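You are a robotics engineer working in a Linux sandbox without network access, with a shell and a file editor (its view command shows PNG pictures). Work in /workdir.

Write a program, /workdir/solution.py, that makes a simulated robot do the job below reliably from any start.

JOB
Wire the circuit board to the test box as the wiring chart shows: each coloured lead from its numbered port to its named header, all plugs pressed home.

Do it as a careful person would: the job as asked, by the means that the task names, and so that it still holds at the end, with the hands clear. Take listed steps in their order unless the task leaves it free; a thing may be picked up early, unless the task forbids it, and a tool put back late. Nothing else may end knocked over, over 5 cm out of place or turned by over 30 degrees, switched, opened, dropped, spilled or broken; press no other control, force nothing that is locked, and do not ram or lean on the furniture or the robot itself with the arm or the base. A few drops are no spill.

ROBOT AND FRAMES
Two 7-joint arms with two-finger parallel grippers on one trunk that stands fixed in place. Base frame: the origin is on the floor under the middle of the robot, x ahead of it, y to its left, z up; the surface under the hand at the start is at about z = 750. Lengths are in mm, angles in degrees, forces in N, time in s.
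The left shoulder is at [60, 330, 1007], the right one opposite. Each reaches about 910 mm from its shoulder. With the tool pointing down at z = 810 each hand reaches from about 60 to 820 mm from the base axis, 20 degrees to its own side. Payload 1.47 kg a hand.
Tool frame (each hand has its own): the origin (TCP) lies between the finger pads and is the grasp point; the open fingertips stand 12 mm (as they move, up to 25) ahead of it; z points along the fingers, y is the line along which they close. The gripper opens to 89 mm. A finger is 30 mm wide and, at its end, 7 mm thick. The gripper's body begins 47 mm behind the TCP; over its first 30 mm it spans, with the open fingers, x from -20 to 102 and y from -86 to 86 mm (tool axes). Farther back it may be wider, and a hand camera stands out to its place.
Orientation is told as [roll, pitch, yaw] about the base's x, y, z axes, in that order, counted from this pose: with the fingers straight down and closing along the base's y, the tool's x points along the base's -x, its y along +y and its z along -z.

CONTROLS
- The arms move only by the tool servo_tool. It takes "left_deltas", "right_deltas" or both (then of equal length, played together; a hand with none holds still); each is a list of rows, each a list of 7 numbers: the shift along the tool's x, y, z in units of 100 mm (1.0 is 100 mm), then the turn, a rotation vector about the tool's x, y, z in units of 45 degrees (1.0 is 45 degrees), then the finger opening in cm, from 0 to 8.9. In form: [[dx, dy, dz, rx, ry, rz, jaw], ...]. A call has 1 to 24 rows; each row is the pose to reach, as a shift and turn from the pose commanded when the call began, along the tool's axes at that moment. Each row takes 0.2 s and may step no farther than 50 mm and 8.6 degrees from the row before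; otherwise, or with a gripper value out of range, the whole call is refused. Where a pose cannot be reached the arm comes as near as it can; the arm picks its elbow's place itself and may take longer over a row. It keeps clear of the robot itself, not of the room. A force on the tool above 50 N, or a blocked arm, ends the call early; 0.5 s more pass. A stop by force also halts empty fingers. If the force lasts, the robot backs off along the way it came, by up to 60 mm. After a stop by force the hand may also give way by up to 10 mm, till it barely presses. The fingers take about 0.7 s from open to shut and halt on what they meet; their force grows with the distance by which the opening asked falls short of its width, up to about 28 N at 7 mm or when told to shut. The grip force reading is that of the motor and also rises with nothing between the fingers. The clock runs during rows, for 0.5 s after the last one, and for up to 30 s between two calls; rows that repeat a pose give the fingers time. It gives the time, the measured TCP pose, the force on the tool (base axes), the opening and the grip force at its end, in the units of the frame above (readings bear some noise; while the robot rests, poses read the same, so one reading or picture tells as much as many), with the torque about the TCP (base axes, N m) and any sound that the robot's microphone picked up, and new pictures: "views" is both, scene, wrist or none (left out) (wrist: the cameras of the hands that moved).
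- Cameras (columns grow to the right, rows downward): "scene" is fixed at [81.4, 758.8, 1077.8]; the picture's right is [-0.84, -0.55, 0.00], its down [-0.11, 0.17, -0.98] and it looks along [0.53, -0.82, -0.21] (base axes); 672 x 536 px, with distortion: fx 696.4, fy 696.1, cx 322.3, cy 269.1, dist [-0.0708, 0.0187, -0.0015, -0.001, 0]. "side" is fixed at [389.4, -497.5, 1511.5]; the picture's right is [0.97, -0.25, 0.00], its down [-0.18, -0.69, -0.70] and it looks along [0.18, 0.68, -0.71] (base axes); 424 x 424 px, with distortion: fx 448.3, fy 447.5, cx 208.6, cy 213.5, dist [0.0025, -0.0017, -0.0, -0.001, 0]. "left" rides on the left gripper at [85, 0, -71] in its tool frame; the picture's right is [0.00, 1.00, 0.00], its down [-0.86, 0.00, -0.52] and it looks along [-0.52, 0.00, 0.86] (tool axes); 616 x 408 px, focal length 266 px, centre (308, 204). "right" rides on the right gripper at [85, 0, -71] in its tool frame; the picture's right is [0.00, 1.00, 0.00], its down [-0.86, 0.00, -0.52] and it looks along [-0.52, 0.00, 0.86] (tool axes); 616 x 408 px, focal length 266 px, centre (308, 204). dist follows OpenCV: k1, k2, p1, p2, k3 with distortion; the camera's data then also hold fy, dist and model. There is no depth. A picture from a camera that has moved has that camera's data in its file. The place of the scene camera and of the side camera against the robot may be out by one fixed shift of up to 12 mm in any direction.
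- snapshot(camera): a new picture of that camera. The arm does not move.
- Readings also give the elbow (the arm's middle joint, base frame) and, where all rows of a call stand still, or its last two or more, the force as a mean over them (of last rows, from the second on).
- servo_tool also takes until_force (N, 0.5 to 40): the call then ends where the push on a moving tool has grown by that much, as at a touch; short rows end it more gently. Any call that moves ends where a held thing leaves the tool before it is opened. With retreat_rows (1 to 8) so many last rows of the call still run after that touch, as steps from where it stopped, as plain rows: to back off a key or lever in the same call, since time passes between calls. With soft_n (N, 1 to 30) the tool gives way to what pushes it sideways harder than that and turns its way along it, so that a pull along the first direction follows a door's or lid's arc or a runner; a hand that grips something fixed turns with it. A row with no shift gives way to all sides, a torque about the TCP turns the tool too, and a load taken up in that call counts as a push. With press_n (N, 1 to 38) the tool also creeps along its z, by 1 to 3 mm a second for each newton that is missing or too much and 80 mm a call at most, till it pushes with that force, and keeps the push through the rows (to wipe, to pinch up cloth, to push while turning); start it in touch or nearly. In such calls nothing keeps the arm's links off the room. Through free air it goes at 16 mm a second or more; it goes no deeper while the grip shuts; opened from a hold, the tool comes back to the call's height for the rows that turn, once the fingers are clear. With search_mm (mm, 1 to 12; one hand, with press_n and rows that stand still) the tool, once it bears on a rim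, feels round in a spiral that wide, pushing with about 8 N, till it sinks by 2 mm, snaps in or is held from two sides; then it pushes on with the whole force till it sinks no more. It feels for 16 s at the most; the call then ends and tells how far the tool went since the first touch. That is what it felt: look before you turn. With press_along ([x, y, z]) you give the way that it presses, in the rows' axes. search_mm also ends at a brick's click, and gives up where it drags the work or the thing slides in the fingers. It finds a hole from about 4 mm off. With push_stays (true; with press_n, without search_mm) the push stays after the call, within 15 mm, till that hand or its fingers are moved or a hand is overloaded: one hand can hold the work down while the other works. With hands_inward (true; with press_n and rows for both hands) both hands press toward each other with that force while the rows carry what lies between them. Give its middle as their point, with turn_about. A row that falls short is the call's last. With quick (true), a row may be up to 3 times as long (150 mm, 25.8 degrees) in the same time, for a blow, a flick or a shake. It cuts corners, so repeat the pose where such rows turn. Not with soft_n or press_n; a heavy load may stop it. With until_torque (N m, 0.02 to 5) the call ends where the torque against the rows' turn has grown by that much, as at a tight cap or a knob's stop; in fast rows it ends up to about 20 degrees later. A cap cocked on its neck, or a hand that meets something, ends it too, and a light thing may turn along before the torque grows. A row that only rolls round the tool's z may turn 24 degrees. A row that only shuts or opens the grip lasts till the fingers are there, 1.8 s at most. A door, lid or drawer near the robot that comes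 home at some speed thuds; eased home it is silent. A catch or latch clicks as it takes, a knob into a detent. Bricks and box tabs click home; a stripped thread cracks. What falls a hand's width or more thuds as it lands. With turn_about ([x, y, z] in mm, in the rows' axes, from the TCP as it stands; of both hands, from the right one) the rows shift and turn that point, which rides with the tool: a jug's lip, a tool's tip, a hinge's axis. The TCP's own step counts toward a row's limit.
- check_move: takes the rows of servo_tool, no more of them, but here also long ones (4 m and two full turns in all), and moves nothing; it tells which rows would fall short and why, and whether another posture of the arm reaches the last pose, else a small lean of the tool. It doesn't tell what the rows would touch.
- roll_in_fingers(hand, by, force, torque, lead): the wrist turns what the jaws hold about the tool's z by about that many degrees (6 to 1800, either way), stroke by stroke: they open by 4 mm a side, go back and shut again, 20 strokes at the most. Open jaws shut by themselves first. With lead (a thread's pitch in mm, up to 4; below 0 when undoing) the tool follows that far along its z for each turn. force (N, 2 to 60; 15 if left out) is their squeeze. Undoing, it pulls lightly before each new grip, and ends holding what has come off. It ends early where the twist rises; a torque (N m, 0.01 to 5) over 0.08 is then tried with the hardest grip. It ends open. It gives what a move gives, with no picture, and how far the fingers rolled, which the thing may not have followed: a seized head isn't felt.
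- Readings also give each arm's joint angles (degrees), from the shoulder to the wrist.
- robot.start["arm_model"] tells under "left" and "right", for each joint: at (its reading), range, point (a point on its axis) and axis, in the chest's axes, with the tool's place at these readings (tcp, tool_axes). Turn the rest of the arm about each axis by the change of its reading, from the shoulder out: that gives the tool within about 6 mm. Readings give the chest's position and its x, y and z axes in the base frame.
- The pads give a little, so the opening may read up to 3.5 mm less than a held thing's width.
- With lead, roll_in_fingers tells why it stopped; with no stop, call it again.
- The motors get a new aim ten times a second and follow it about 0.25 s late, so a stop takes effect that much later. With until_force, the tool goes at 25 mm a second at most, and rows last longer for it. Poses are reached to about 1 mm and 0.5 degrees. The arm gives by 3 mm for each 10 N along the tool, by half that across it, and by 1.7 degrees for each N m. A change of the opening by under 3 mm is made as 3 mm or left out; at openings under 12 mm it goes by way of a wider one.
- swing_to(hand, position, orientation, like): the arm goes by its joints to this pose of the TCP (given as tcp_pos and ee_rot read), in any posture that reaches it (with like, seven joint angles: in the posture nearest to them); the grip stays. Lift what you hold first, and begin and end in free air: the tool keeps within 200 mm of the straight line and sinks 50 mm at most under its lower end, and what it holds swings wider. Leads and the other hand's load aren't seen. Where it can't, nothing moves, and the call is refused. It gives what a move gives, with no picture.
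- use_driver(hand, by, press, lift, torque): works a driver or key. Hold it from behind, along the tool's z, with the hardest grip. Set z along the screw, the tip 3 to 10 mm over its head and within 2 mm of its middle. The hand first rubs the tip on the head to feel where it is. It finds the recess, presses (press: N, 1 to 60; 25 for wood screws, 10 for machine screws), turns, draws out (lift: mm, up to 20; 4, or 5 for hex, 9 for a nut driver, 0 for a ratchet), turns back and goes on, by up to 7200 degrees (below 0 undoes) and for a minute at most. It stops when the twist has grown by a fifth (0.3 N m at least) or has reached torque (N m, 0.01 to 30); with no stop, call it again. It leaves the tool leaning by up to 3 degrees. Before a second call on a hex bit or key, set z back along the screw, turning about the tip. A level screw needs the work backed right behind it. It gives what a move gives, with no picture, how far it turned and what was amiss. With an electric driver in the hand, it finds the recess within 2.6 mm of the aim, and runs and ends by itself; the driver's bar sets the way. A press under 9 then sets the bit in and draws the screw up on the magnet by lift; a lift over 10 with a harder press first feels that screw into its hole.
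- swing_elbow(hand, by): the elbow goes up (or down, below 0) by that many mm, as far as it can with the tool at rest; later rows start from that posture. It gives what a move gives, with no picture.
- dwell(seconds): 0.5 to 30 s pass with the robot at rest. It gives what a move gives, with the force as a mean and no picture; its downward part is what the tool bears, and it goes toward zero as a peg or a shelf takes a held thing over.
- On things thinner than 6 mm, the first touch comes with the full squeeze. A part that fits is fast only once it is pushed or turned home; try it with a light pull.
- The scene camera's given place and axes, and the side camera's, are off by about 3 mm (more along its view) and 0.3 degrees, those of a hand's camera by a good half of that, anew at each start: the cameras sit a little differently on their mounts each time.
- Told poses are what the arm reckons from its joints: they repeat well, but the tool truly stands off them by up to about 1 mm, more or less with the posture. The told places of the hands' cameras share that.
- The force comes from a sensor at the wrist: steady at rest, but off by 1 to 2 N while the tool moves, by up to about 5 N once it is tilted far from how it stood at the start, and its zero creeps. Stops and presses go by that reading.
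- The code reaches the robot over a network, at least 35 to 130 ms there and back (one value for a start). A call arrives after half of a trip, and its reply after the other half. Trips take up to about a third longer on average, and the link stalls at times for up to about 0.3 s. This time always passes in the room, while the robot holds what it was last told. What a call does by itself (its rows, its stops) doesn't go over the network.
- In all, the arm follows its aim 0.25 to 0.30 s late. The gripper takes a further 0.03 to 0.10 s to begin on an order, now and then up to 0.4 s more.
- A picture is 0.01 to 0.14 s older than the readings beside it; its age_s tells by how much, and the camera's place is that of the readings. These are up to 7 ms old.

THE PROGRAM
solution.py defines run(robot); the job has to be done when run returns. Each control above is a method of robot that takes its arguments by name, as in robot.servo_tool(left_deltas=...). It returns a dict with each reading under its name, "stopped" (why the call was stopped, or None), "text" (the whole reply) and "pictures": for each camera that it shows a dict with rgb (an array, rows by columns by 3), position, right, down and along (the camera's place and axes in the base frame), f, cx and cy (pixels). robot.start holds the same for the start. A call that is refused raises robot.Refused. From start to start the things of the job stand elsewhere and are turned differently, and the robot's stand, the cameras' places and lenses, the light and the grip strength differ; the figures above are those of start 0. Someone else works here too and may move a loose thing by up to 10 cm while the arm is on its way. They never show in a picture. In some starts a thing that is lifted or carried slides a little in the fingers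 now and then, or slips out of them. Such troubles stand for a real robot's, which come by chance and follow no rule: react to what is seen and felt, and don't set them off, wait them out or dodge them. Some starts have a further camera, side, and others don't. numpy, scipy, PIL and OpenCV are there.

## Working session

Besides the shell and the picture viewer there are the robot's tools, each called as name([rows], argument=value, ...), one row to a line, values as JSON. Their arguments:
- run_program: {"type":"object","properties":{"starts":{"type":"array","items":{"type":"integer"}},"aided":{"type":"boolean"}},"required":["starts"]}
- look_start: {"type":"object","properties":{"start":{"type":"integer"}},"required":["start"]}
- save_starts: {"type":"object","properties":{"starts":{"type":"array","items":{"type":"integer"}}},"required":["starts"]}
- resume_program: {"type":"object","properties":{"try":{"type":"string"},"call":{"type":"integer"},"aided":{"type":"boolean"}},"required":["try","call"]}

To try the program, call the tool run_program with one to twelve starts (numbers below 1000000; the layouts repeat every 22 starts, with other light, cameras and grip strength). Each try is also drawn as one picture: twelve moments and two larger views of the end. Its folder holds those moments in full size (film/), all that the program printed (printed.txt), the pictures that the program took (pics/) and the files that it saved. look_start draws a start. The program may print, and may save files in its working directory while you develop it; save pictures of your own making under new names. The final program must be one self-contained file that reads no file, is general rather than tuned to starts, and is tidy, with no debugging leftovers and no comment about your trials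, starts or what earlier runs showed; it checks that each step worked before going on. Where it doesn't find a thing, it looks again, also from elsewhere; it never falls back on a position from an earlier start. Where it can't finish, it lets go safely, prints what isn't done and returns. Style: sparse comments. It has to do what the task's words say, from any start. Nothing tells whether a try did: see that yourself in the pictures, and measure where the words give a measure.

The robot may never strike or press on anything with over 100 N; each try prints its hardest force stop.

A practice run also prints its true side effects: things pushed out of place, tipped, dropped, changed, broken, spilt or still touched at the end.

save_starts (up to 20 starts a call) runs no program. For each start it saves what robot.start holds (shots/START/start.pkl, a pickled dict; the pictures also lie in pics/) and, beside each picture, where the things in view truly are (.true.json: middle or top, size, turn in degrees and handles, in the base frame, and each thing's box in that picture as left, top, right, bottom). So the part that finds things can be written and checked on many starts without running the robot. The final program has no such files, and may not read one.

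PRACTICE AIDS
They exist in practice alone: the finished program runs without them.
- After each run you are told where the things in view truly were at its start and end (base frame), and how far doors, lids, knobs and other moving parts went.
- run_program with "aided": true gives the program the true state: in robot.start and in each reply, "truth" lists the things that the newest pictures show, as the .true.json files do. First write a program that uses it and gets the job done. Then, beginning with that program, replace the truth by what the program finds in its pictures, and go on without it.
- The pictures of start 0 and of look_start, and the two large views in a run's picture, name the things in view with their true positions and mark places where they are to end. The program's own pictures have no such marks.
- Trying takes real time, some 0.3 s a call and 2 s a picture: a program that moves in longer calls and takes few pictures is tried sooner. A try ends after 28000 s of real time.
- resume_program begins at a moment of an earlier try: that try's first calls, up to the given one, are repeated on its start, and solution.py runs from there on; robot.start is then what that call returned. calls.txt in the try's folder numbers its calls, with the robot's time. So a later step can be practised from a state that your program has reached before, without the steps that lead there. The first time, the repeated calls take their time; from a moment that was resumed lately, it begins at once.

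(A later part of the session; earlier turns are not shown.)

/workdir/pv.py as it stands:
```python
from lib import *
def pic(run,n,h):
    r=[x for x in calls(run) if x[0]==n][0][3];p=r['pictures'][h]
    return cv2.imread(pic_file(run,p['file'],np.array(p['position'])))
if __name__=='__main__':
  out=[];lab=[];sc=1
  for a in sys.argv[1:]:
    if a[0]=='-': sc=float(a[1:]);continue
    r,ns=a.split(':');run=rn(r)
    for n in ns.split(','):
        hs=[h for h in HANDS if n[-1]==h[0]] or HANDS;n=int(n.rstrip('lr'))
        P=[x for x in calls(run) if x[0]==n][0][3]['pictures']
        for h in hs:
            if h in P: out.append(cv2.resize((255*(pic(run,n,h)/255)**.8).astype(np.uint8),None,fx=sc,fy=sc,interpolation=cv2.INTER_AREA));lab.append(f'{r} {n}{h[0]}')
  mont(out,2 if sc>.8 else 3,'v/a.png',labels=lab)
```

View /workdir/v/a.png

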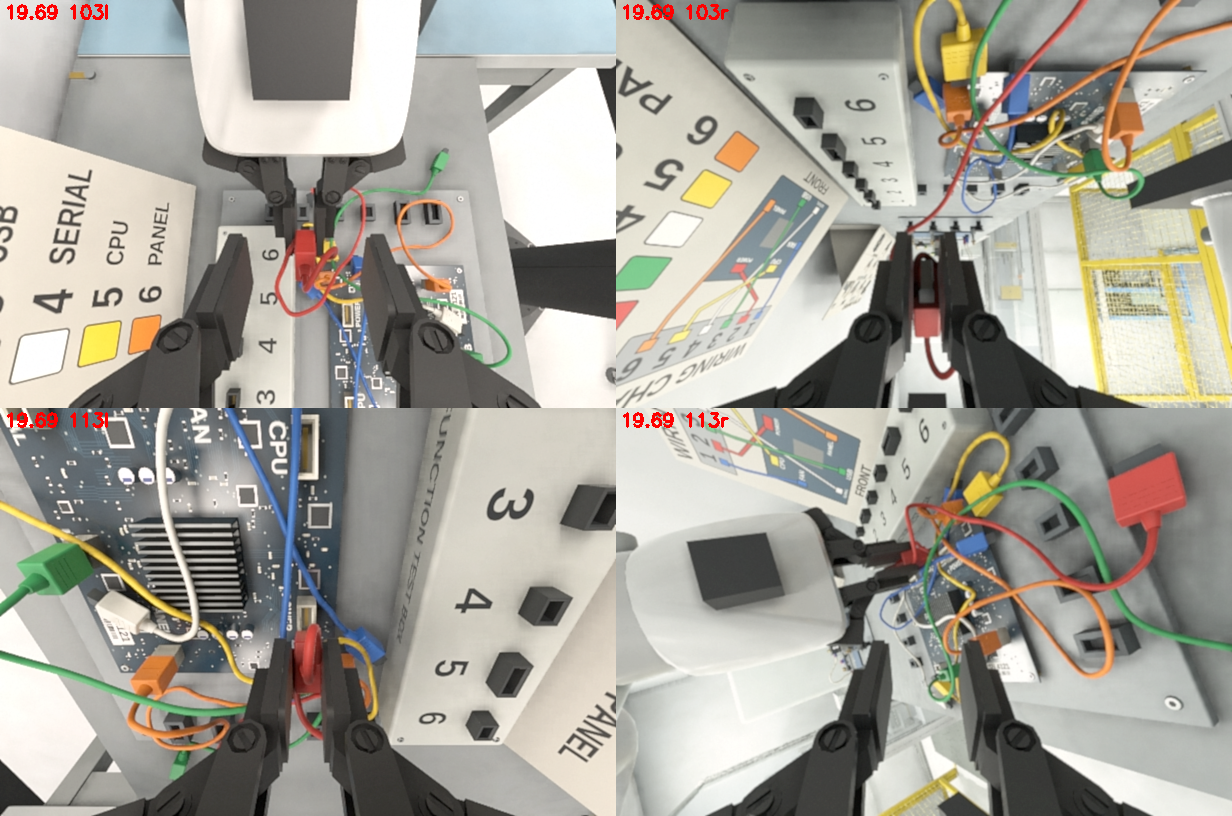

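```bash
cd /workdir && export OMP_NUM_THREADS=1 OPENBLAS_NUM_THREADS=1 && cat t43.py && python t43.py 17 19 | cut -c1-200 | tail -50; python lg.py 19.70 -r196:300 -p9 -w190
```

```text
from lg import *
import numpy as np,collections
rows=[]
for b in sys.argv[1:]:
    for f in rn(b):
        held=None
        for n,l in lines(f):
            if l.startswith('held'): held=re.search(r'\] (-?[\d.]+) fit (-?[\d.]+) (-?[\d.]+)',l).groups()
            if l.startswith('area'): area=l
            if l.startswith('seat '): sock=l.split(' tool')[0][5:]
            if l.startswith('probe'):
                m=re.match(r'probe \((.*?)\) \[(.*?)\] (-?[\d.]+) (.*?) (-?[\d.]+) \[',l)
                if not m: continue
                off=np.array(eval(m[1]),float);end=np.array(m[2].split(),float)
                T=np.array([[float(x) for x in t] for t in re.findall(r'(-?[\d.]+)@(-?\d+)/(\d+)',m[4])])
                rows.append(dict(run=f[-11:].replace('start','').strip('/'),n=int(n),snap='SNAP' in l,drift=np.linalg.norm(end-off),h0=float(m[3]),T=T,txt=m[4],held=held,area=area,sock=sock))
if __name__=='__main__':
  good=[r for r in rows if r['snap']];bad=[r for r in rows if not r['snap']]
  print(len(good),len(bad))
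  for name,R in (('good',good),('bad',bad)):
    print(name,'drift',np.histogram([r['drift'] for r in R],[0,1,2,3,4,5,7,10,99])[0])
    print(name,'lat',np.histogram([r['T'][:,2].max() for r in R],[0,2,4,6,8,10,12,99])[0])
    print(name,'h0',np.histogram([r['h0'] for r in R],[-9,4,6,7,8,9,10,11,12,99])[0])
    for H in (7,6,5):
        print(name,'steps above',H,np.bincount([(r['T'][:,0]>H).sum() for r in R]))
    print(name,'fit',np.histogram([float(r['held'][1]) for r in R if r['held']],[-9,0,.15,.3,.45,.6,.75,2])[0])
  for r in good:
    if (r['T'][:,0]>6).sum()>=3 or r['drift']>3.5 or r['T'][:,2].max()>=8: print('G',r['run'],r['n'],r['sock'],f"{r['drift']:.1f}",r['h0'],r['txt'],r['held'])
  for r in bad:
    if len(r['T'])>=5 or r['drift']>3.5: print('B',r['run'],r['n'],r['sock'],f"{r['drift']:.1f}",r['h0'],r['txt'],r['held'],r['area'][5:30])
B 017_57 503 left FAN 0.6 9.4 7.3@4/0 6.6@10/2 4.9@12/1 3.8@18/2 3.4@23/1 3.4@26/1 ('0.1', '0.7', '308.27') [115.9] angle [26.5] cost
B 017_57 795 right port 3 0.8 8.4 7.2@4/2 7.1@8/1 5.5@12/3 4.7@14/1 4.2@20/3 3.6@23/2 ('0.0', '0.72', '309.5') [148.] angle [35.] cost 4
B 017_57 811 right port 3 0.8 8.7 6.8@4/2 6.2@8/2 5.6@12/3 4.9@16/2 4.5@20/1 3.8@24/2 ('0.0', '0.65', '225.19') [134.5] angle [35.8] cost
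B 017_57 826 right port 3 0.9 8.0 6.9@3/3 5.8@8/2 4.5@11/0 3.8@15/2 3.4@20/3 1.9@22/0 ('0.0', '0.59', '230.48') [118.9] angle [33.7] cost
B 017_58 636 left port 3 4.5 13.3 12.8@4/1 12.2@7/2 10.7@11/3 10.8@17/1 10.7@22/2 ('0.0', '0.68', '251.04') [221.] angle [31.6] cost 
B 017_58 674 left port 3 2.0 10.9 10.4@4/0 10.0@7/2 8.1@10/2 8.1@18/2 8.0@21/0 ('0.0', '0.7', '264.38') [189.7] angle [30.3] cost
B 017_58 685 left port 3 3.1 10.5 9.3@4/1 8.7@7/1 8.3@12/2 8.1@15/4 8.0@22/1 ('0.0', '0.7', '264.38') [189.7] angle [30.3] cost
B 017_58 706 left port 3 3.8 10.9 10.1@5/2 8.1@6/3 7.9@13/1 7.9@16/2 ('0.0', '0.7', '264.38') [189.7] angle [30.3] cost
B 017_58 734 left port 3 5.2 10.6 9.6@4/1 8.8@8/2 9.0@1/1 7.6@10/1 7.6@20/4 7.6@24/2 ('0.0', '0.7', '264.38') [189.7] angle [30.3] cost
B 017_58 772 left port 3 1.3 10.9 9.9@3/1 9.1@9/3 8.3@11/1 8.1@16/1 8.1@21/2 ('0.0', '0.77', '278.19') [205.9] angle [30.6] cost
B 017_58 784 left port 3 3.0 11.2 10.7@4/1 9.8@7/2 8.3@11/0 8.2@17/1 8.3@21/2 ('0.0', '0.77', '278.19') [205.9] angle [30.6] cost
B 017_58 808 left port 3 2.1 10.8 10.2@3/2 8.9@8/3 8.9@10/1 8.4@18/2 6.8@19/1 6.6@24/2 ('0.0', '0.77', '278.19') [205.9] angle [30.6] cost
B 017_58 853 left port 3 4.6 10.4 9.8@4/1 8.1@6/3 7.4@12/2 7.4@16/2 7.4@22/3 ('0.0', '0.77', '278.19') [205.9] angle [30.6] cost
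B 017_59 67 right PANEL 0.6 7.3 6.5@6/1 6.0@10/1 4.3@13/0 2.3@16/1 1.9@24/3 1.6@26/1 ('0.0', '0.81', '288.44') [232.5] angle [7.4] cost 
B 017_60 139 right PANEL 0.6 12.4 7.9@2/1 7.7@10/3 7.5@15/3 7.7@19/2 7.5@23/1 ('0.1', '0.88', '432.15') [90.1] angle [1.7] cost 2
B 017_60 347 right port 5 0.8 5.6 5.3@4/1 4.0@9/1 3.0@12/2 2.5@17/1 2.0@20/2 -0.0@22/1 ('-0.1', '0.71', '393.49') [94.1] angle [5.5] cost 3
B 017_61 461 left port 1 0.2 7.4 6.7@5/2 6.2@9/2 4.2@13/3 2.5@14/1 2.1@20/1 1.9@25/2 ('-0.1', '0.83', '389.8') [128.9] angle [37.5] cost
B 017_62 90 right SERIAL 3.2 10.9 10.1@5/1 9.3@11/3 8.5@12/1 2.0@-1/1 1.9@18/6 1.9@26/5 ('0.4', '0.35', '87.9') [147.3] angle [2.3] cost 
B 017_62 220 left USB 1.3 6.5 6.0@7/2 6.0@10/2 5.6@14/3 2.6@14/1 0.6@20/1 0.4@27/3 ('0.0', '0.73', '293.21') [156.8] angle [5.7] cost 
B 017_63 404 left port 1 0.8 7.7 7.0@4/1 6.3@8/0 4.2@12/1 3.7@17/3 3.6@20/2 3.3@25/0 ('0.0', '0.82', '351.49') [117.7] angle [41.8] cost
B 017_64 333 left port 2 9.0 10.7 9.9@4/1 9.6@8/3 7.0@10/6 7.0@17/3 6.9@21/3 ('-0.1', '0.87', '444.69') [117.] angle [1.3] cost 4
B 017_65 452 right port 5 0.8 9.1 7.7@3/2 7.3@8/3 5.8@12/3 5.1@15/1 4.4@19/1 2.5@22/2 ('0.0', '0.85', '310.18') [121.1] angle [36.5] cost
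B 017_66 701 left port 3 1.1 8.0 7.2@5/1 6.4@8/2 4.7@12/2 2.7@14/1 2.2@20/1 1.9@25/2 ('0.0', '0.79', '313.55') [209.7] angle [15.3] cost
B 017_66 753 right port 4 1.7 11.2 10.7@3/0 9.2@7/1 7.9@10/1 7.9@16/2 7.9@21/3 ('0.0', '-0.05', '47.57') [125.4] angle [21.] cost 
B 019_68 491 left CPU 4.4 7.2 7.1@5/1 6.8@10/3 5.8@13/3 3.7@14/2 -0.7@17/4 -0.9@24/3 ('0.2', '0.91', '563.87') [131.1] angle [1.5] cost 
B 019_69 118 left POWER 4.6 9.7 18.5@-2/0 12.4@1/1 ('0.7', '0.84', '380.24') [233.3] angle [5.3] cost 
B 019_69 231 left CPU 0.8 10.9 10.2@5/1 9.9@10/2 9.3@14/3 8.8@17/2 8.6@22/2 8.4@26/2 ('0.0', '0.9', '402.01') [272.2] angle [1.2] cost 
B 019_69 243 left CPU 2.4 11.0 10.5@6/1 9.4@9/3 9.7@10/3 8.0@20/5 8.0@23/4 8.0@27/3 ('0.0', '0.9', '402.01') [272.2] angle [1.2] cost 
B 019_70 245 left SERIAL 12.0 9.9 9.0@8/2 9.2@9/2 8.6@15/1 8.1@19/2 6.5@21/6 -1.9@18/12 ('0.5', '0.16', '52.18') [107.7] angle [50.] cost 
B 019_70 274 left SERIAL 2.5 5.5 4.2@6/2 2.4@8/2 2.0@14/0 1.9@19/1 2.0@25/2 ('-0.1', '0.56', '80.62') [90.] angle [11.] cost 3.
B 019_72 438 right port 3 5.3 10.5 9.9@5/1 9.1@8/1 7.4@11/3 7.5@16/3 7.5@20/4 ('0.0', '0.68', '239.73') [121.5] angle [35.2] cost
B 019_72 469 right port 3 3.8 8.9 8.4@4/2 7.3@7/2 7.4@13/3 7.3@16/2 ('0.0', '0.68', '239.73') [121.5] angle [35.2] cost
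B 019_72 480 right port 3 4.7 9.6 8.3@4/2 8.6@9/2 7.6@12/3 7.5@17/4 7.4@20/2 ('0.0', '0.68', '239.73') [121.5] angle [35.2] cost
B 019_72 490 right port 3 3.6 10.8 8.5@3/2 7.7@7/2 7.6@13/3 7.6@16/0 ('0.0', '0.68', '239.73') [121.5] angle [35.2] cost
B 019_72 501 right port 3 4.8 10.3 9.7@4/2 7.5@7/3 7.7@12/4 7.5@16/3 ('0.0', '0.68', '239.73') [121.5] angle [35.2] cost
B 019_72 535 right port 3 0.8 6.9 6.0@3/3 5.1@8/1 3.8@12/2 3.1@16/2 0.3@1/0 0.2@15/5 ('0.0', '0.57', '177.98') [115.3] angle [33.1] cost
B 019_72 734 left port 5 1.3 6.9 6.7@4/1 6.0@8/1 5.7@13/3 4.8@16/2 4.4@20/2 4.1@24/2 ('0.1', '0.87', '462.01') [123.2] angle [11.1] cost
B 019_73 26 left CPU 7.0 11.1 10.0@6/1 9.5@11/3 9.0@16/7 8.2@18/3 8.3@23/2 8.2@28/3 ('0.2', '0.92', '627.71') [123.1] angle [8.4] cost 
B 019_73 767 left port 3 7.3 9.8 9.7@6/0 9.2@11/2 8.3@12/1 7.0@16/1 3.2@17/4 -1.4@16/7 ('0.1', '0.76', '289.63') [94.9] angle [19.6] cost 
B 019_75 39 left SERIAL 0.5 7.1 6.6@4/1 4.9@11/1 4.4@15/3 3.9@19/2 1.3@19/1 1.1@27/3 ('0.1', '0.5', '112.01') [185.9] angle [2.4] cost 
B 019_76 90 left FAN 4.1 10.1 9.2@6/1 8.4@10/1 8.3@14/2 9.3@4/1 ('0.0', '0.76', '247.88') [241.2] angle [1.7] cost 
B 019_76 100 left FAN 11.4 9.6 8.9@6/1 8.5@10/1 8.4@14/2 7.7@17/3 -1.0@8/8 -2.2@28/6 ('0.0', '0.76', '247.88') [241.2] angle [1.7] cost 
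B 019_78 72 right POWER 5.1 10.7 9.8@4/1 9.3@9/2 9.3@10/4 8.0@17/2 8.0@21/1 6.4@25/2 ('0.1', '0.86', '440.13') [251.9] angle [0.3] cost 
B 019_78 120 right POWER 3.3 10.8 9.9@4/1 9.3@6/4 8.4@15/2 8.4@18/2 8.4@22/2 ('0.1', '0.86', '440.13') [251.9] angle [0.3] cost 
B 019_78 142 right POWER 3.8 9.3 8.6@4/1 7.6@8/3 6.9@13/1 6.8@17/3 6.7@21/1 ('0.1', '0.88', '413.85') [253.4] angle [0.7] cost 
B 019_78 170 right POWER 3.1 8.9 8.0@5/2 7.6@8/3 6.9@13/2 6.9@19/1 6.9@22/3 ('0.1', '0.88', '413.85') [253.4] angle [0.7] cost 
B 019_78 192 right POWER 2.1 9.0 8.2@4/2 7.5@7/4 7.0@14/0 7.0@19/2 7.0@22/3 ('0.1', '0.88', '413.85') [253.4] angle [0.7] cost 
B 019_78 239 right USB 2.4 11.9 10.4@5/2 10.2@9/1 8.9@11/3 8.9@18/0 8.9@24/1 ('0.1', '0.75', '301.18') [179.8] angle [0.7] cost 
B 019_78 259 right USB 2.9 11.9 10.1@4/1 9.4@10/2 8.9@14/2 7.9@18/3 3.5@15/3 2.7@26/1 ('0.1', '0.75', '301.18') [179.8] angle [0.7] cost 
B 019_79 132 right POWER 2.4 10.5 10.1@5/1 9.0@8/2 8.2@14/3 7.4@17/3 6.9@22/3 6.5@26/2 ('0.2', '0.87', '471.74') [268.5] angle [32.4] cost
== 019_start70
196 survey [2, 2, 2, 1, 2, 2] 5 []
196 STEP 6 8.0 l white [98.2 56.2 37.7] direct w12 o25 a99 r-50 f11 ang40 tilt24 roll0 [8. 8.6 8.7 9. 9.4 9.5 9.5 10.8]
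197 near 0.47 fit 0.65 0.69 [0.2 -0. 0.4] [-0.1 -0.8 -1.8]
200 shut 16.5 [12.] [79.8] [0.7 0.8 -0.1] None
200 SETBACK the fingers missed the plug
206 survey [2, 2, 2, 2, 2, 2] 5 []
206 STEP 7 11.8 l white [99.7 51.1 41.8] direct w16 o29 a91 r-42 f7 ang30 tilt37 roll0 [8.5 8.7 9.5 10.2 11.1 11.8 11.8 12.1]
207 near 0.38 fit 0.52 0.73 [0.4 0.3 0.1] [0.4 -0.1 -0.1]
210 shut 16.5 [16.] [92.5] [0.6 0.4 0.7] None
211 spread left [165.8 82.8 395.] [0.5 -0.6 -0.6]
215 way direct {'direct': 5.0, 'pass': inf, 'pass twice': inf, 'shift': 9.8}
215 seat left SERIAL tool [[0.87, 0.0, 0.5], [0.5, 0.0, -0.87]]
217 held [0.6 0.8] 0.5 fit 0.26 71.96 [4.2 -0.4 -3.8] [0.1 -18.3 -0.1]
217 area [144.9] angle [48.3] cost 5.27
220 held [0.6 0.7 0.6] 0.5 fit 0.24 62.91 [-1.3 -0.1 -0.7] [-0.2 -7.3 0.6]
220 area [163.9] angle [55.5] cost 7.82
225 held [0.6 0.7 0.7] 0.5 fit 0.16 52.18 [-0.5 0.1 2.8] [0.1 5.5 -0.5]
225 area [107.7] angle [50.] cost 5.88
225 sweep [-1. 0. 0.]
234 probe (0, 0) [0.6 0.6] 10.1 9.7@7/0 9.7@11/1 9.8@16/2 9.8 [3.8 1.1 -0.4] 15.9
245 probe (1.8, 0) [13.7 1.3] 9.9 9.0@8/2 9.2@9/2 8.6@15/1 8.1@19/2 6.5@21/6 -1.9@18/12 -1.9 [2.6 1.2 1.] 15.9
250 held [0.5 0.7 0.6] -0.1 fit 0.56 80.62 [7. 0.2 0.8] [-0. 39.1 -0.3]
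250 area [90.] angle [11.] cost 3.07
256 probe (0, 0) [0.1 0.4] 8.3 7.7@6/2 7.7@11/2 7.5@16/3 7.5 [4.7 0.6 1.6] 15.9
264 probe (1.8, 0) [2. -0.] 7.6 6.9@5/1 6.7@11/2 6.7@16/3 6.7 [3.9 -0.4 -2.4] 15.9
274 probe (-1.8, 0) [-4.3 -0.4] 5.5 4.2@6/2 2.4@8/2 2.0@14/0 1.9@19/1 2.0@25/2 2.0 [-0.4 0.2 -2.3] 15.9
278 SETBACK the plug was not seated
278 lay down [-65.2 255.2 45.3]
279 carry STOP the force on the tool changed by [-2.8 -199.8 7.7] [0.1 -0. -4.3] 15.9 [101. 45. -70. 118. 51. 46. 3.]
280 carry STOP the force on the tool changed by [-1.3 -200. 10.1] [-1. 0.1 -3.4] 15.9 [101. 44. -70. 118. 50. 47. 3.]
287 untwist left [125.9 -24.8 -127.5 77.8 -19. 86.8 -3.4]
288 untwist right [114.5 -29.2 -115.7 77.5 -26.2 88.8 -4.]
289 survey [1, 2, 2, 2, 2, 2] 5 []
289 STEP 8 5.6 l white [-57.3 51.2 51.9] pass w16 o29 a95 r13 f-55 ang170 tilt22 roll0 [5. 5.6 6.1 6.2 7.2 7.9 9. 9.8]
290 near 0.56 fit 0.53 0.76 [0. -0.2 -0.1] [0.1 -0.1 0.7]
293 shut 16.5 [16.] [83.9] [0.9 1.4 0.1] None
294 carry STOP the force on the tool changed by [4.3 2.1 -25.9] [1.4 1.5 -3.6] 16.5 [17. 18. 25. 123. -45. 39. 37.]
295 carry STOP the force on the tool changed by [6.9 1.8 -20.6] [1.4 1. 1.4] 12.0 [17. 17. 25. 122. -44. 39. 37.]
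295 SETBACK the lead could not be carried
295 lay down [-65. 222.9 33.]
296 carry STOP the force on the tool changed by [-11. -168.8 37.6] [1.1 1.1 -2.9] 12.0 [16. 16. 26. 123. -43. 40. 36.]
```

```bash
cd /workdir && export OMP_NUM_THREADS=1 OPENBLAS_NUM_THREADS=1 && python t43.py 17 19 | cut -c1-190 | grep -v '^B' | head -50;  python lg.py 19.70 -r296:1200 -g'STEP|SETB' -w130 | head -40; sed -n 1,140p src/e_scene.py
```

```text
319 231
good drift [247  68   3   1   0   0   0   0]
good lat [ 44 248  25   2   0   0   0]
good h0 [  1   5  16 136 121  33   4   2   1]
good steps above 7 [146 116  50   7]
good steps above 6 [ 15  90 197  16   1]
good steps above 5 [  2  17 212  84   4]
good fit [ 15   5  14  25   7  30 223]
bad drift [139  30  28  19   7   4   2   2]
bad lat [ 23 168  34   4   1   0   1]
bad h0 [ 3  7 14 57 64 38 33 12  3]
bad steps above 7 [ 36   6 108  27  37  13   4]
bad steps above 6 [ 15   4 123  28  37  17   7]
bad steps above 5 [ 10   2 124  33  38  17   7]
bad fit [ 14   9   3  15  19  43 128]
G 017_57 582 left port 1 0.2 10.5 8.7@4/2 8.2@8/3 6.2@12/2 1.8@10/3SNAP ('0.3', '0.78', '277.88')
G 017_57 883 left port 3 0.6 8.8 8.2@5/2 7.8@9/2 6.2@10/1 1.5@12/1SNAP ('0.1', '0.65', '240.8')
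G 017_58 919 left port 3 1.5 12.6 11.6@3/1 11.1@7/0 9.7@13/3 2.4@3/7SNAP ('0.0', '0.77', '271.8')
G 017_59 241 right port 5 1.6 7.9 6.9@4/2 6.7@9/2 6.5@13/4 3.3@14/2 -0.4@16/0SNAP ('0.0', '0.87', '435.64')
G 017_61 497 left port 1 0.8 9.7 9.4@5/2 8.0@7/1 6.4@12/1 1.8@11/1SNAP ('0.1', '0.72', '242.52')
G 017_64 127 left CPU 2.4 7.4 7.4@6/0 7.0@10/1 6.7@14/2 4.4@14/1 0.9@17/1 -1.2@23/2SNAP ('0.2', '0.89', '444.24')
G 017_67 565 left port 3 2.8 9.9 10.2@4/1 8.8@7/0 7.1@11/1 2.7@13/4SNAP ('0.0', '0.6', '170.47')
G 019_68 769 left port 2 0.4 7.7 7.3@4/1 7.1@9/3 6.9@13/2 4.2@14/1 0.3@15/1SNAP ('0.3', '0.79', '352.75')
G 019_68 827 right port 5 0.6 7.6 7.4@5/1 6.7@9/1 6.6@13/3 4.7@15/1 0.2@16/2SNAP ('0.3', '0.88', '425.34')
G 019_69 254 left CPU 2.7 11.0 10.3@5/1 9.9@10/3 8.8@13/7 4.5@12/0 0.8@16/1SNAP ('0.0', '0.9', '402.01')
G 019_75 165 right FAN 1.7 8.6 8.2@5/2 7.4@8/3 6.1@11/1 1.9@12/1SNAP ('0.5', '0.81', '278.7')
G 019_75 483 left port 2 0.4 9.0 8.6@4/2 8.0@9/2 6.4@11/1 5.4@15/1 1.5@17/0SNAP ('0.0', '0.86', '393.21')
G 019_76 377 left port 3 0.5 7.9 7.6@5/2 7.4@9/3 7.2@14/3 3.8@12/1 -0.3@15/1SNAP ('0.0', '0.71', '289.54')
G 019_78 204 right POWER 3.2 9.5 8.8@5/2 7.6@7/4 6.8@12/3 2.7@13/1 -0.8@16/1SNAP ('0.1', '0.88', '413.85')
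G 019_78 357 right FAN 1.8 9.9 9.5@5/0 8.9@8/1 7.2@13/1 4.1@14/1SNAP ('0.1', '0.84', '339.16')
G 019_79 444 right SERIAL 0.8 8.2 7.8@5/1 7.7@10/2 7.4@14/2 0.4@8/2SNAP ('0.2', '0.17', '88.83')
G 019_79 643 left FAN 1.0 8.2 8.0@6/2 7.8@11/3 7.7@15/2 7.0@14/3 0.3@15/3SNAP ('0.0', '0.85', '470.13')
== 019_start70
303 STEP 9 5.5 l white [-37.1 51.6 46.7] pass w16 o29 a96 r14 f-52 ang180 tilt11 roll0 [5.2 5.5 5.5 5.8 6.8 8.7 9.1 10.1]
310 SETBACK the lead could not be carried
323 STEP 10 9.2 l white [-36.9 54.3 52.8] pass w16 o29 a95 r13 f-55 ang170 tilt24 roll0 [4.7 5.9 6.9 8.5 9. 9.2 9.5 9.8]
330 SETBACK the lead could not be carried
336 STEP 11 9.3 l white [-44.3 53.4 55.5] pass w16 o29 a96 r14 f-52 ang180 tilt13 roll0 [5.8 6. 6.9 9.3 9.3 9.5 9.5 10.1]
343 SETBACK the lead could not be carried
352 STEP 12 9.4 l TUG white [-40.1 53.4 54.2] fit0.8 at [-47.2 96.3 22.8] tilt0 [4.6 6.1 7.2 8. 8.1 8.3 9.4 9.4]
358 SETBACK the lead could not be carried
366 STEP 13 9.4 l white [-32.1 40.6 48.8] pass w12 o25 a95 r14 f-58 ang160 tilt13 roll0 [5.9 5.9 6.9 8.8 9.4 9.4 9.6 10.]
373 SETBACK the lead could not be carried
387 STEP 14 11.4 r TUG white [-34.7 48.4 53.7] fit0.7 at [-57.5 77.3 26.8] tilt25 [5.9 6. 7. 7.7 8. 10.2 10.2 11.3]
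393 SETBACK the lead could not be carried
401 STEP 15 11.6 l TUG white [-26. 43.8 45.6] fit0.5 at [-55.4 83.4 32.] tilt0 [5.9 6.9 7.2 10. 10.1 11.3 11.3 11.6]
407 SETBACK the lead could not be carried
420 STEP 16 11.8 l TUG white [166.3 166.4 22.7] fit0.9 at [108.3 161.7 45.9] tilt0 [4.9 5.9 7. 8.4 9.3 9.7 10.2 11.2]
433 STEP 17 11.6 l TUG white [-20.3 244.6 5.9] fit0.8 at [15.6 242.9 41.2] tilt0 [5.3 5.6 5.9 6.9 8.2 8.7 10. 11.1]
451 STEP 18 11.8 l white [-27.8 27.1 34.5] pass w16 o33 a75 r12 f-27 ang110 tilt4 roll40 [5.7 5.9 6.8 9. 9.2 10.1 10.6 11.2]
458 SETBACK the lead could not be carried
464 STEP 19 14.1 l white [-28.5 33.6 43.1] pass w16 o29 a74 r13 f-53 ang140 tilt26 roll0 [4.7 5.8 6.8 8.4 8.5 9.3 10.2 11.2]
471 SETBACK the lead could not be carried
482 STEP 20 13.8 r TUG white [-32.2 33.8 48.4] fit0.5 at [-58.1 63.7 28.6] tilt25 [5.8 6.1 7. 9. 9.6 9.7 10.5 11.2]
488 SETBACK the lead could not be carried
496 STEP 21 15.9 l TUG white [-30.9 32.2 45.3] fit0.5 at [-52. 83. 28.2] tilt0 [6.1 6.7 7. 9.1 9.7 10.8 11.4 11.6]
502 SETBACK the lead could not be carried
515 STEP 22 14.9 l white [-34.8 25.8 39.2] pass w16 o24 a74 r13 f-29 ang110 tilt36 roll0 [5.8 6.8 7. 8.6 9.9 10.1 11.2 11.3]
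522 SETBACK the lead could not be carried
530 STEP 23 13.8 r white [-36.5 24.8 49.2] pass w16 o29 a96 r14 f-52 ang180 tilt38 roll0 [5.6 5.9 6.9 7.8 9.5 9.7 10.3 11.1]
536 SETBACK the lead could not be carried
547 STEP 24 14.7 r white [-34.2 25.2 52.] pass w12 o25 a103 r14 f-56 ang170 tilt23 roll0 [5.7 5.8 6.8 8.1 9.7 10.2 10.9 11.1]
554 SETBACK the lead could not be carried
562 STEP 25 14.4 l TUG white [5.8 243.2 6.5] fit0.8 at [41.9 232. 35.5] tilt25 [4.5 6.1 7. 7.5 9.7 9.7 10.7 11.]
580 STEP 26 15.3 l TUG white [-51.7 256.4 5.9] fit0.9 at [-7.9 249.4 35.] tilt25 [5.9 6.4 6.8 9.6 10.2 11.1 11.5 12.]
593 STEP 27 15.9 r white [-30.4 22.7 51.1] pass w16 o29 a95 r13 f-55 ang170 tilt25 roll0 [5.9 6.8 8. 8.4 8.6 9.6 10.1 11.2]
600 SETBACK the lead could not be carried
611 STEP 28 15.8 l TUG white [6.8 220.2 8.6] fit0.8 at [44.9 220.9 22.2] tilt0 [6. 7. 8.1 8.9 9.7 10.1 10.6 11.3]
615 SETBACK the fingers missed the cord
621 STEP 29 16.0 l white [12. 237.6 7.8] pass w12 o25 a101 r14 f-22 ang90 tilt1 roll0 [6. 6.8 6.9 8. 9. 10. 11.2 11.2]
660 STEP 30 6.4 l white [-32.5 14.5 44.3] pass w12 o20 a85 r13 f-53 ang140 tilt6 roll0 [5.8 6. 6.4 6.9 7.1 8.1 8.1 9.]
667 SETBACK the lead could not be carried
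def carve(views, low, high, cell=2.0):
    """Points of this region that the views agree on, with their colours and scores."""
    xs, ys, zs = (np.arange(a, b, cell) for a, b in zip(low, high))
    codes = np.zeros(256, np.uint32)
    codes[:HIDDEN] = 16 ** np.arange(HIDDEN, dtype=np.uint32)
    layers = []
    for view in views:
        classify(view)
        labels = view.labels.copy()
        rim = grow(labels < NOTHING, 1) & ((labels == NOTHING) | (labels == UNSURE))
        labels[rim] = UNSURE
        rise = np.clip(view.pos[2] + view.depth * pixel_rays(view)[..., 2], 0, 255)
        labels[(view.ground == GROUNDS.index('chart')) & (rise > 30) & (labels < NOTHING)] = UNSURE
        layers.append(np.dstack([labels, rise.astype(np.uint8)]))
    found = []
    for z in zs:
        tally = np.zeros((len(xs), len(ys)), np.uint32)
        for view, layer in zip(views, layers):
            if view.pos[2] < z + 30:
                continue
            K = np.array([[view.f, 0, view.centre[0]], [0, view.f, view.centre[1]], [0, 0, 1]])
            H = K @ view.axes.T @ np.stack([EY * cell, EX * cell, [xs[0], ys[0], z] - view.pos], 1)
            seen = cv2.warpPerspective(layer, H, (len(ys), len(xs)), borderValue=(HIDDEN, 0),
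                                       flags=cv2.INTER_NEAREST | cv2.WARP_INVERSE_MAP)
            tally += codes[seen[..., 0]] * (seen[..., 1] <= z + 1)
        i, j = np.nonzero(tally & 0xEEEEEE)
        votes = (tally[i, j, None] >> (4 * np.arange(8, dtype=np.uint32))) & 15
        colour, yes = votes[:, :6].argmax(1), votes[:, :6].max(1).astype(float)
        rest = votes.sum(1) - yes - votes[:, NOTHING]
        score = yes - 1.6 * votes[:, NOTHING] - 0.35 * rest
        ok = score >= np.where(colour == WHITE, 2.2, 1.6)
        cells = np.column_stack([xs[i], ys[j], np.full(len(i), z), colour, score])[ok]
        found.append(cells[z > GROUND.at(cells, 0) - 0.5])
    found = np.concatenate(found)
    points, colours, scores = found[:, :3], found[:, 3].astype(int), found[:, 4]
    foremost = np.zeros(len(points))
    for view in views:
        u, v = np.clip(view.project(points).round().astype(int), 0, np.array(view.labels.shape[::-1]) - 1).T
        own = view.labels[v, u] == colours
        best = np.zeros(view.labels.shape, np.float32)
        np.maximum.at(best, (v[own], u[own]), scores[own])
        foremost += own & (scores >= 0.66 * cv2.dilate(best, np.ones((3, 3)))[v, u])
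    keep = foremost >= 2
    return points[keep], colours[keep], scores[keep]


def bench_heights():
    x, y = np.arange(-400, 500)[:, None], np.arange(-600, 600)
    height = np.where(np.abs(y) < 260, np.clip((x - CHART_FOOT) / CHART_LEAN, 0, 300), 0).astype(np.float32)
    height[x[:, 0] < TABLE_EDGE - 6] = -200
    height[:, np.abs(y) > 405] = 110
    for box in PART_BOXES:
        inside = (x >= box[0, 0]) & (x <= box[1, 0]) & (y >= box[0, 1]) & (y <= box[1, 1])
        height[inside] = np.maximum(height[inside], box[1, 2])
    return height


class Terrain:
    """Heights of the bench and of some plugs round a place, widened by several margins."""
    BENCH, CORNER = bench_heights(), np.array([-400, -600])
    MARGINS = (0, 1, 2, 4, 8)

    def __init__(self, plugs=(), middle=(50, 0), reach=600):
        first = np.maximum(np.round(middle[:2]).astype(int) - reach - self.CORNER, 0)
        self.low = first + self.CORNER
        self.heights = [self.BENCH[first[0]:first[0] + 2 * reach, first[1]:first[1] + 2 * reach].copy()]
        for plug in plugs:
            if np.abs(plug.pos[:2] - middle[:2]).max() < reach - 25:
                points = plug.solid()
                np.maximum.at(self.heights[0], self.cells(points), points[:, 2])
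        self.heights += [cv2.dilate(self.heights[0], cv2.getStructuringElement(cv2.MORPH_ELLIPSE, (2 * m + 1,) * 2))
                         for m in self.MARGINS[1:]]

    def cells(self, points):
        index = np.clip((points[..., :2] - self.low + 0.5).astype(int), 0, np.array(self.heights[0].shape) - 1)
        return index[..., 0], index[..., 1]

    def at(self, points, level):
        return self.heights[level][self.cells(points)]

    def room(self, points, levels):
        """Per set of points (last but one axis): its least height over the terrain, for some of the margins."""
        cells = self.cells(points)
        return np.stack([(points[..., 2] - self.heights[level][cells]).min(-1) for level in levels], -1)


GROUND = Terrain()


def lattice(box, pitch):
    spans = [np.linspace(a, b, max(2, math.ceil((b - a) / pitch) + 1)) for a, b in zip(*box)]
    return np.stack(np.meshgrid(*spans, indexing='ij'), -1).reshape(-1, 3)


def body_half(colour):
    return np.array([THICK / 2, WIDTH[colour] / 2, BODY])


def plug_boxes(colour):
    half = body_half(colour)
    nose = [[-3, 3 - half[1], BODY], [3, half[1] - 3, BODY + NOSE]]
    return np.array([[-half, half], nose, [[-2.5, -2.5, -BODY - RELIEF], [2.5, 2.5, -BODY]]])


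def skin(box, pitch):
    points = lattice(box, pitch)
    return points[box_distance(points, box[None])[:, 0] > -1e-6]


@functools.cache
def plug_skin(colour):
    return np.concatenate([skin(box, 0.7) for box in plug_boxes(colour)])


@dataclass(eq=False)
class Plug:
    colour: int
    pos: np.ndarray
    axes: np.ndarray
    fit: float = 0.0
    gain: float = 0.0
    doubt: float = 0.0
    socket: Socket = None

    @property
    def pose(self):
        return self.pos, self.axes

    def solid(self):
        return plug_skin(self.colour) @ self.axes.T + self.pos

    def distance(self, points):
        return box_distance((points - self.pos) @ self.axes, plug_boxes(self.colour)).min(-1)

    def along(self, distance):
        return self.pos + self.axes[:, 2] * distance


def box_edges(box, count):
    middle, half = box.mean(0), (box[1] - box[0]) / 2
```

```bash
cd /workdir && export OMP_NUM_THREADS=1 OPENBLAS_NUM_THREADS=1 && python lg.py 19 17 -gSHAKE | grep -B1 SHAKE | tr '\n' ' '; python lg.py 19.77 -r0:8 -a -w120; python pv.py -0.66 19.77:3l,4l,5l,6l 19.76:297l,298l
```

```text
== 019_start76 298 SHAKE left 312 SHAKE left 326 SHAKE left 387 SHAKE left 401 SHAKE left 415 SHAKE left == 019_start77 6 SHAKE left 19 SHAKE left 33 SHAKE left 115 SHAKE left 129 SHAKE left 143 SHAKE left -- == 017_start60 421 SHAKE left -- == 017_start64 354 SHAKE left 367 SHAKE left 379 SHAKE left -- == 017_start66 228 SHAKE left == 017_start67 344 SHAKE right == 019_start77
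1 go None l [-0.2 -0.2 -0.2] [-6. -53. 7. 159. 8. 37. -5.] r [0.3 -0.6 -0.4] [1. -33. 40. 139. -6. 38. 45.]
2 go None l [0.3 -0.2 0.5] [-3. -1. 12. 127. 12. 35. 2.] r [-0.3 1. 0.8] [-6. 21. 45. 105. -26. 42. 52.]
3 go None l [-0.6 0.3 0.6] [-24. 17. -8. 79. 2. 84. -32.] r [-0. 0.2 -0.1] [-5. -16. 55. 148. -61. 16. 113.]
4 go None l [0.9 -0.5 -0.2] [-10. -18. 3. 146. 43. 36. -34.] r [-0.1 -0.3 -0.5] [45. -11. -17. 143. 11. 15. 23.]
5 go None l [0.9 0.3 -0.8] [-3. 31. 10. 75. 2. 71. 6.] r [0.5 -0.4 1.] [35. 40. -17. 62. 18. 74. 18.]
6 go None r [-1.7 -1. 0.4] [96. 37. -30. 89. -30. 56. 85.] l [1.4 0.2 -0.1] [6. 23. -48. 78. 17. 86. -41.]
6 shares [0.8 0.6 0.6 0.8 0.5 0.7 0.5 0.6]
6 SHAKE left
7 go None r [3.2 0.8 -0.5] [37. 27. -58. 77. 23. 88. -19.]
```

View /workdir/v/a.png

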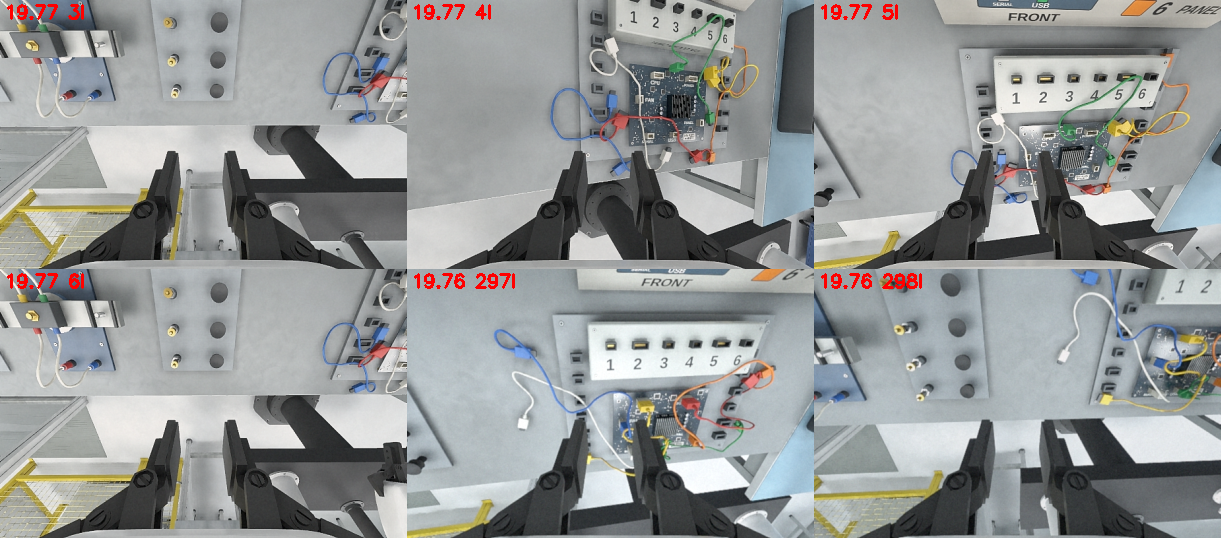

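```bash
cd /workdir && grep -l "hangs_on\|beside" t*.py; sed -n 1,75p src/b_calib.py; cat $(grep -l "hangs_on\|beside" t[23]*.py | head -2)
```

```text
t30.py
t44.py
class View:
    """A hand camera's picture; pos and axes are in the fixture's frame once it is registered."""

    def __init__(self, picture, hand, reading):
        self.hand = hand
        self.rgb = np.asarray(picture['rgb'])
        self.f = float(picture['f'])
        self.centre = np.array([picture['cx'], picture['cy']]) - 0.5
        self.told_pos = np.array(picture['position'], float)
        self.told_axes = spin(rotvec(np.stack([picture[k] for k in ('right', 'down', 'along')], 1)))
        self.pos, self.axes = self.told_pos, self.told_axes
        self.reading = {k: v for k, v in reading.items() if k.startswith(HANDS)}
        self.grippers, self.limbs = {}, []
        self.labels, self.evidence, self.share = None, {}, 0.0

    @property
    def tool(self):
        return self.grippers[self.hand][:2]

    def project(self, points):
        local = (points - self.pos) @ self.axes
        return local[..., :2] / np.maximum(local[..., 2:], 1.0) * self.f + self.centre

    def depth_of(self, points):
        return (points - self.pos) @ self.axes[:, 2]

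    def robot_mask(self):
        mask = np.zeros(self.rgb.shape[:2], np.uint8)
        solids = [corners(box + [[-1.5], [1.5]]) @ R.T + p
                  for hand, (p, R, opening) in self.grippers.items()
                  for box in gripper_boxes(opening)[:9 if hand == self.hand else None]]
        for solid in solids + self.limbs:
            depth = self.depth_of(solid) - 12
            i, j = np.nonzero((depth[:, None] > 0) & (depth < 0))
            cuts = solid[i] + (solid[j] - solid[i]) * (depth[i] / (depth[i] - depth[j]))[:, None]
            ahead = np.concatenate([solid[depth > 0], cuts])
            if len(ahead) > 2:
                cv2.fillConvexPoly(mask, cv2.convexHull(self.project(ahead).round().astype(np.int32)), 1)
        return mask


def edge_samples():
    """Points on the edges of the fixture's dark and bright parts, each with its two faces' normals."""
    rows = []
    for kind, box in zip(PART_KINDS, PART_BOXES):
        if kind not in ('board', 'port', 'holder', 'header'):
            continue
        middle, half = box.mean(0), (box[1] - box[0]) / 2
        for axis, s1, s2 in itertools.product(range(3), (1, -1), (1, -1)):
            along, n1, n2 = np.roll(np.eye(3), -axis, 0) * [[1], [s1], [s2]]
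            if kind == 'header' and (n1 + n2)[2] <= 0:
                continue
            count = max(2, int(half[axis] / (4 if kind == 'board' else 2)))
            for t in np.linspace(-1, 1, count + 2)[1:-1]:
                rows.append([middle + half * (along * t + n1 + n2), along, n1, n2,
                             [1 if kind == 'header' else -1] * 3])
    return np.array(rows).transpose(1, 0, 2)


FIXTURE_EDGES = edge_samples()


def outline(view, points, along, n1, n2):
    """Which edge points lie on their part's outline, their pixels, and the outward normals there."""
    to_camera = view.pos - points
    seen = ((to_camera * n1).sum(-1) > 0) != ((to_camera * n2).sum(-1) > 0)
    uv = view.project(points)
    normal = unit((view.project(points + along * 0.2) - uv)[..., ::-1] * [1, -1])
    normal *= np.sign(((view.project(points + (n1 + n2) * 0.2) - uv) * normal).sum(-1, keepdims=True))
    return seen & (view.depth_of(points) > 20), uv, normal


def pixel_gradient(view, points, normal):
    """How far a pixel moves along the normal when its point moves (per mm, in the fixture's axes)."""
    local = (points - view.pos) @ view.axes
from lib import *
import lg
src=open('src/d_colour.py').read();f=src[src.index('def hangs_on'):src.index('def evidence')]
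exec(f.replace('found = np.zeros(6)','found=[]').replace('found += [(beside & ~grow(view.labels != colour, 2)).sum() > 4 for colour in range(6)]','found.append([(beside & ~grow(view.labels != colour, 2)).sum() for colour in range(6)])').replace('return found.max() >= max(3, len(views) - 1)','return np.array(found)'))
rows=[]
for s in sys.argv[1:]:
    run=rn('15.'+s)
    for _,n,d in kept(run,'scene')[::1 if s=='47' else 2]:
        for h in HANDS:
            V=[mkview(run,v) for v in d['views'] if v['hand']==h]
            if len(V)==4: rows.append((s,n,h[0],hangs_on(V)))
pickle.dump(rows,open(f'v/hang{sys.argv[1]}.pkl','wb'))
```

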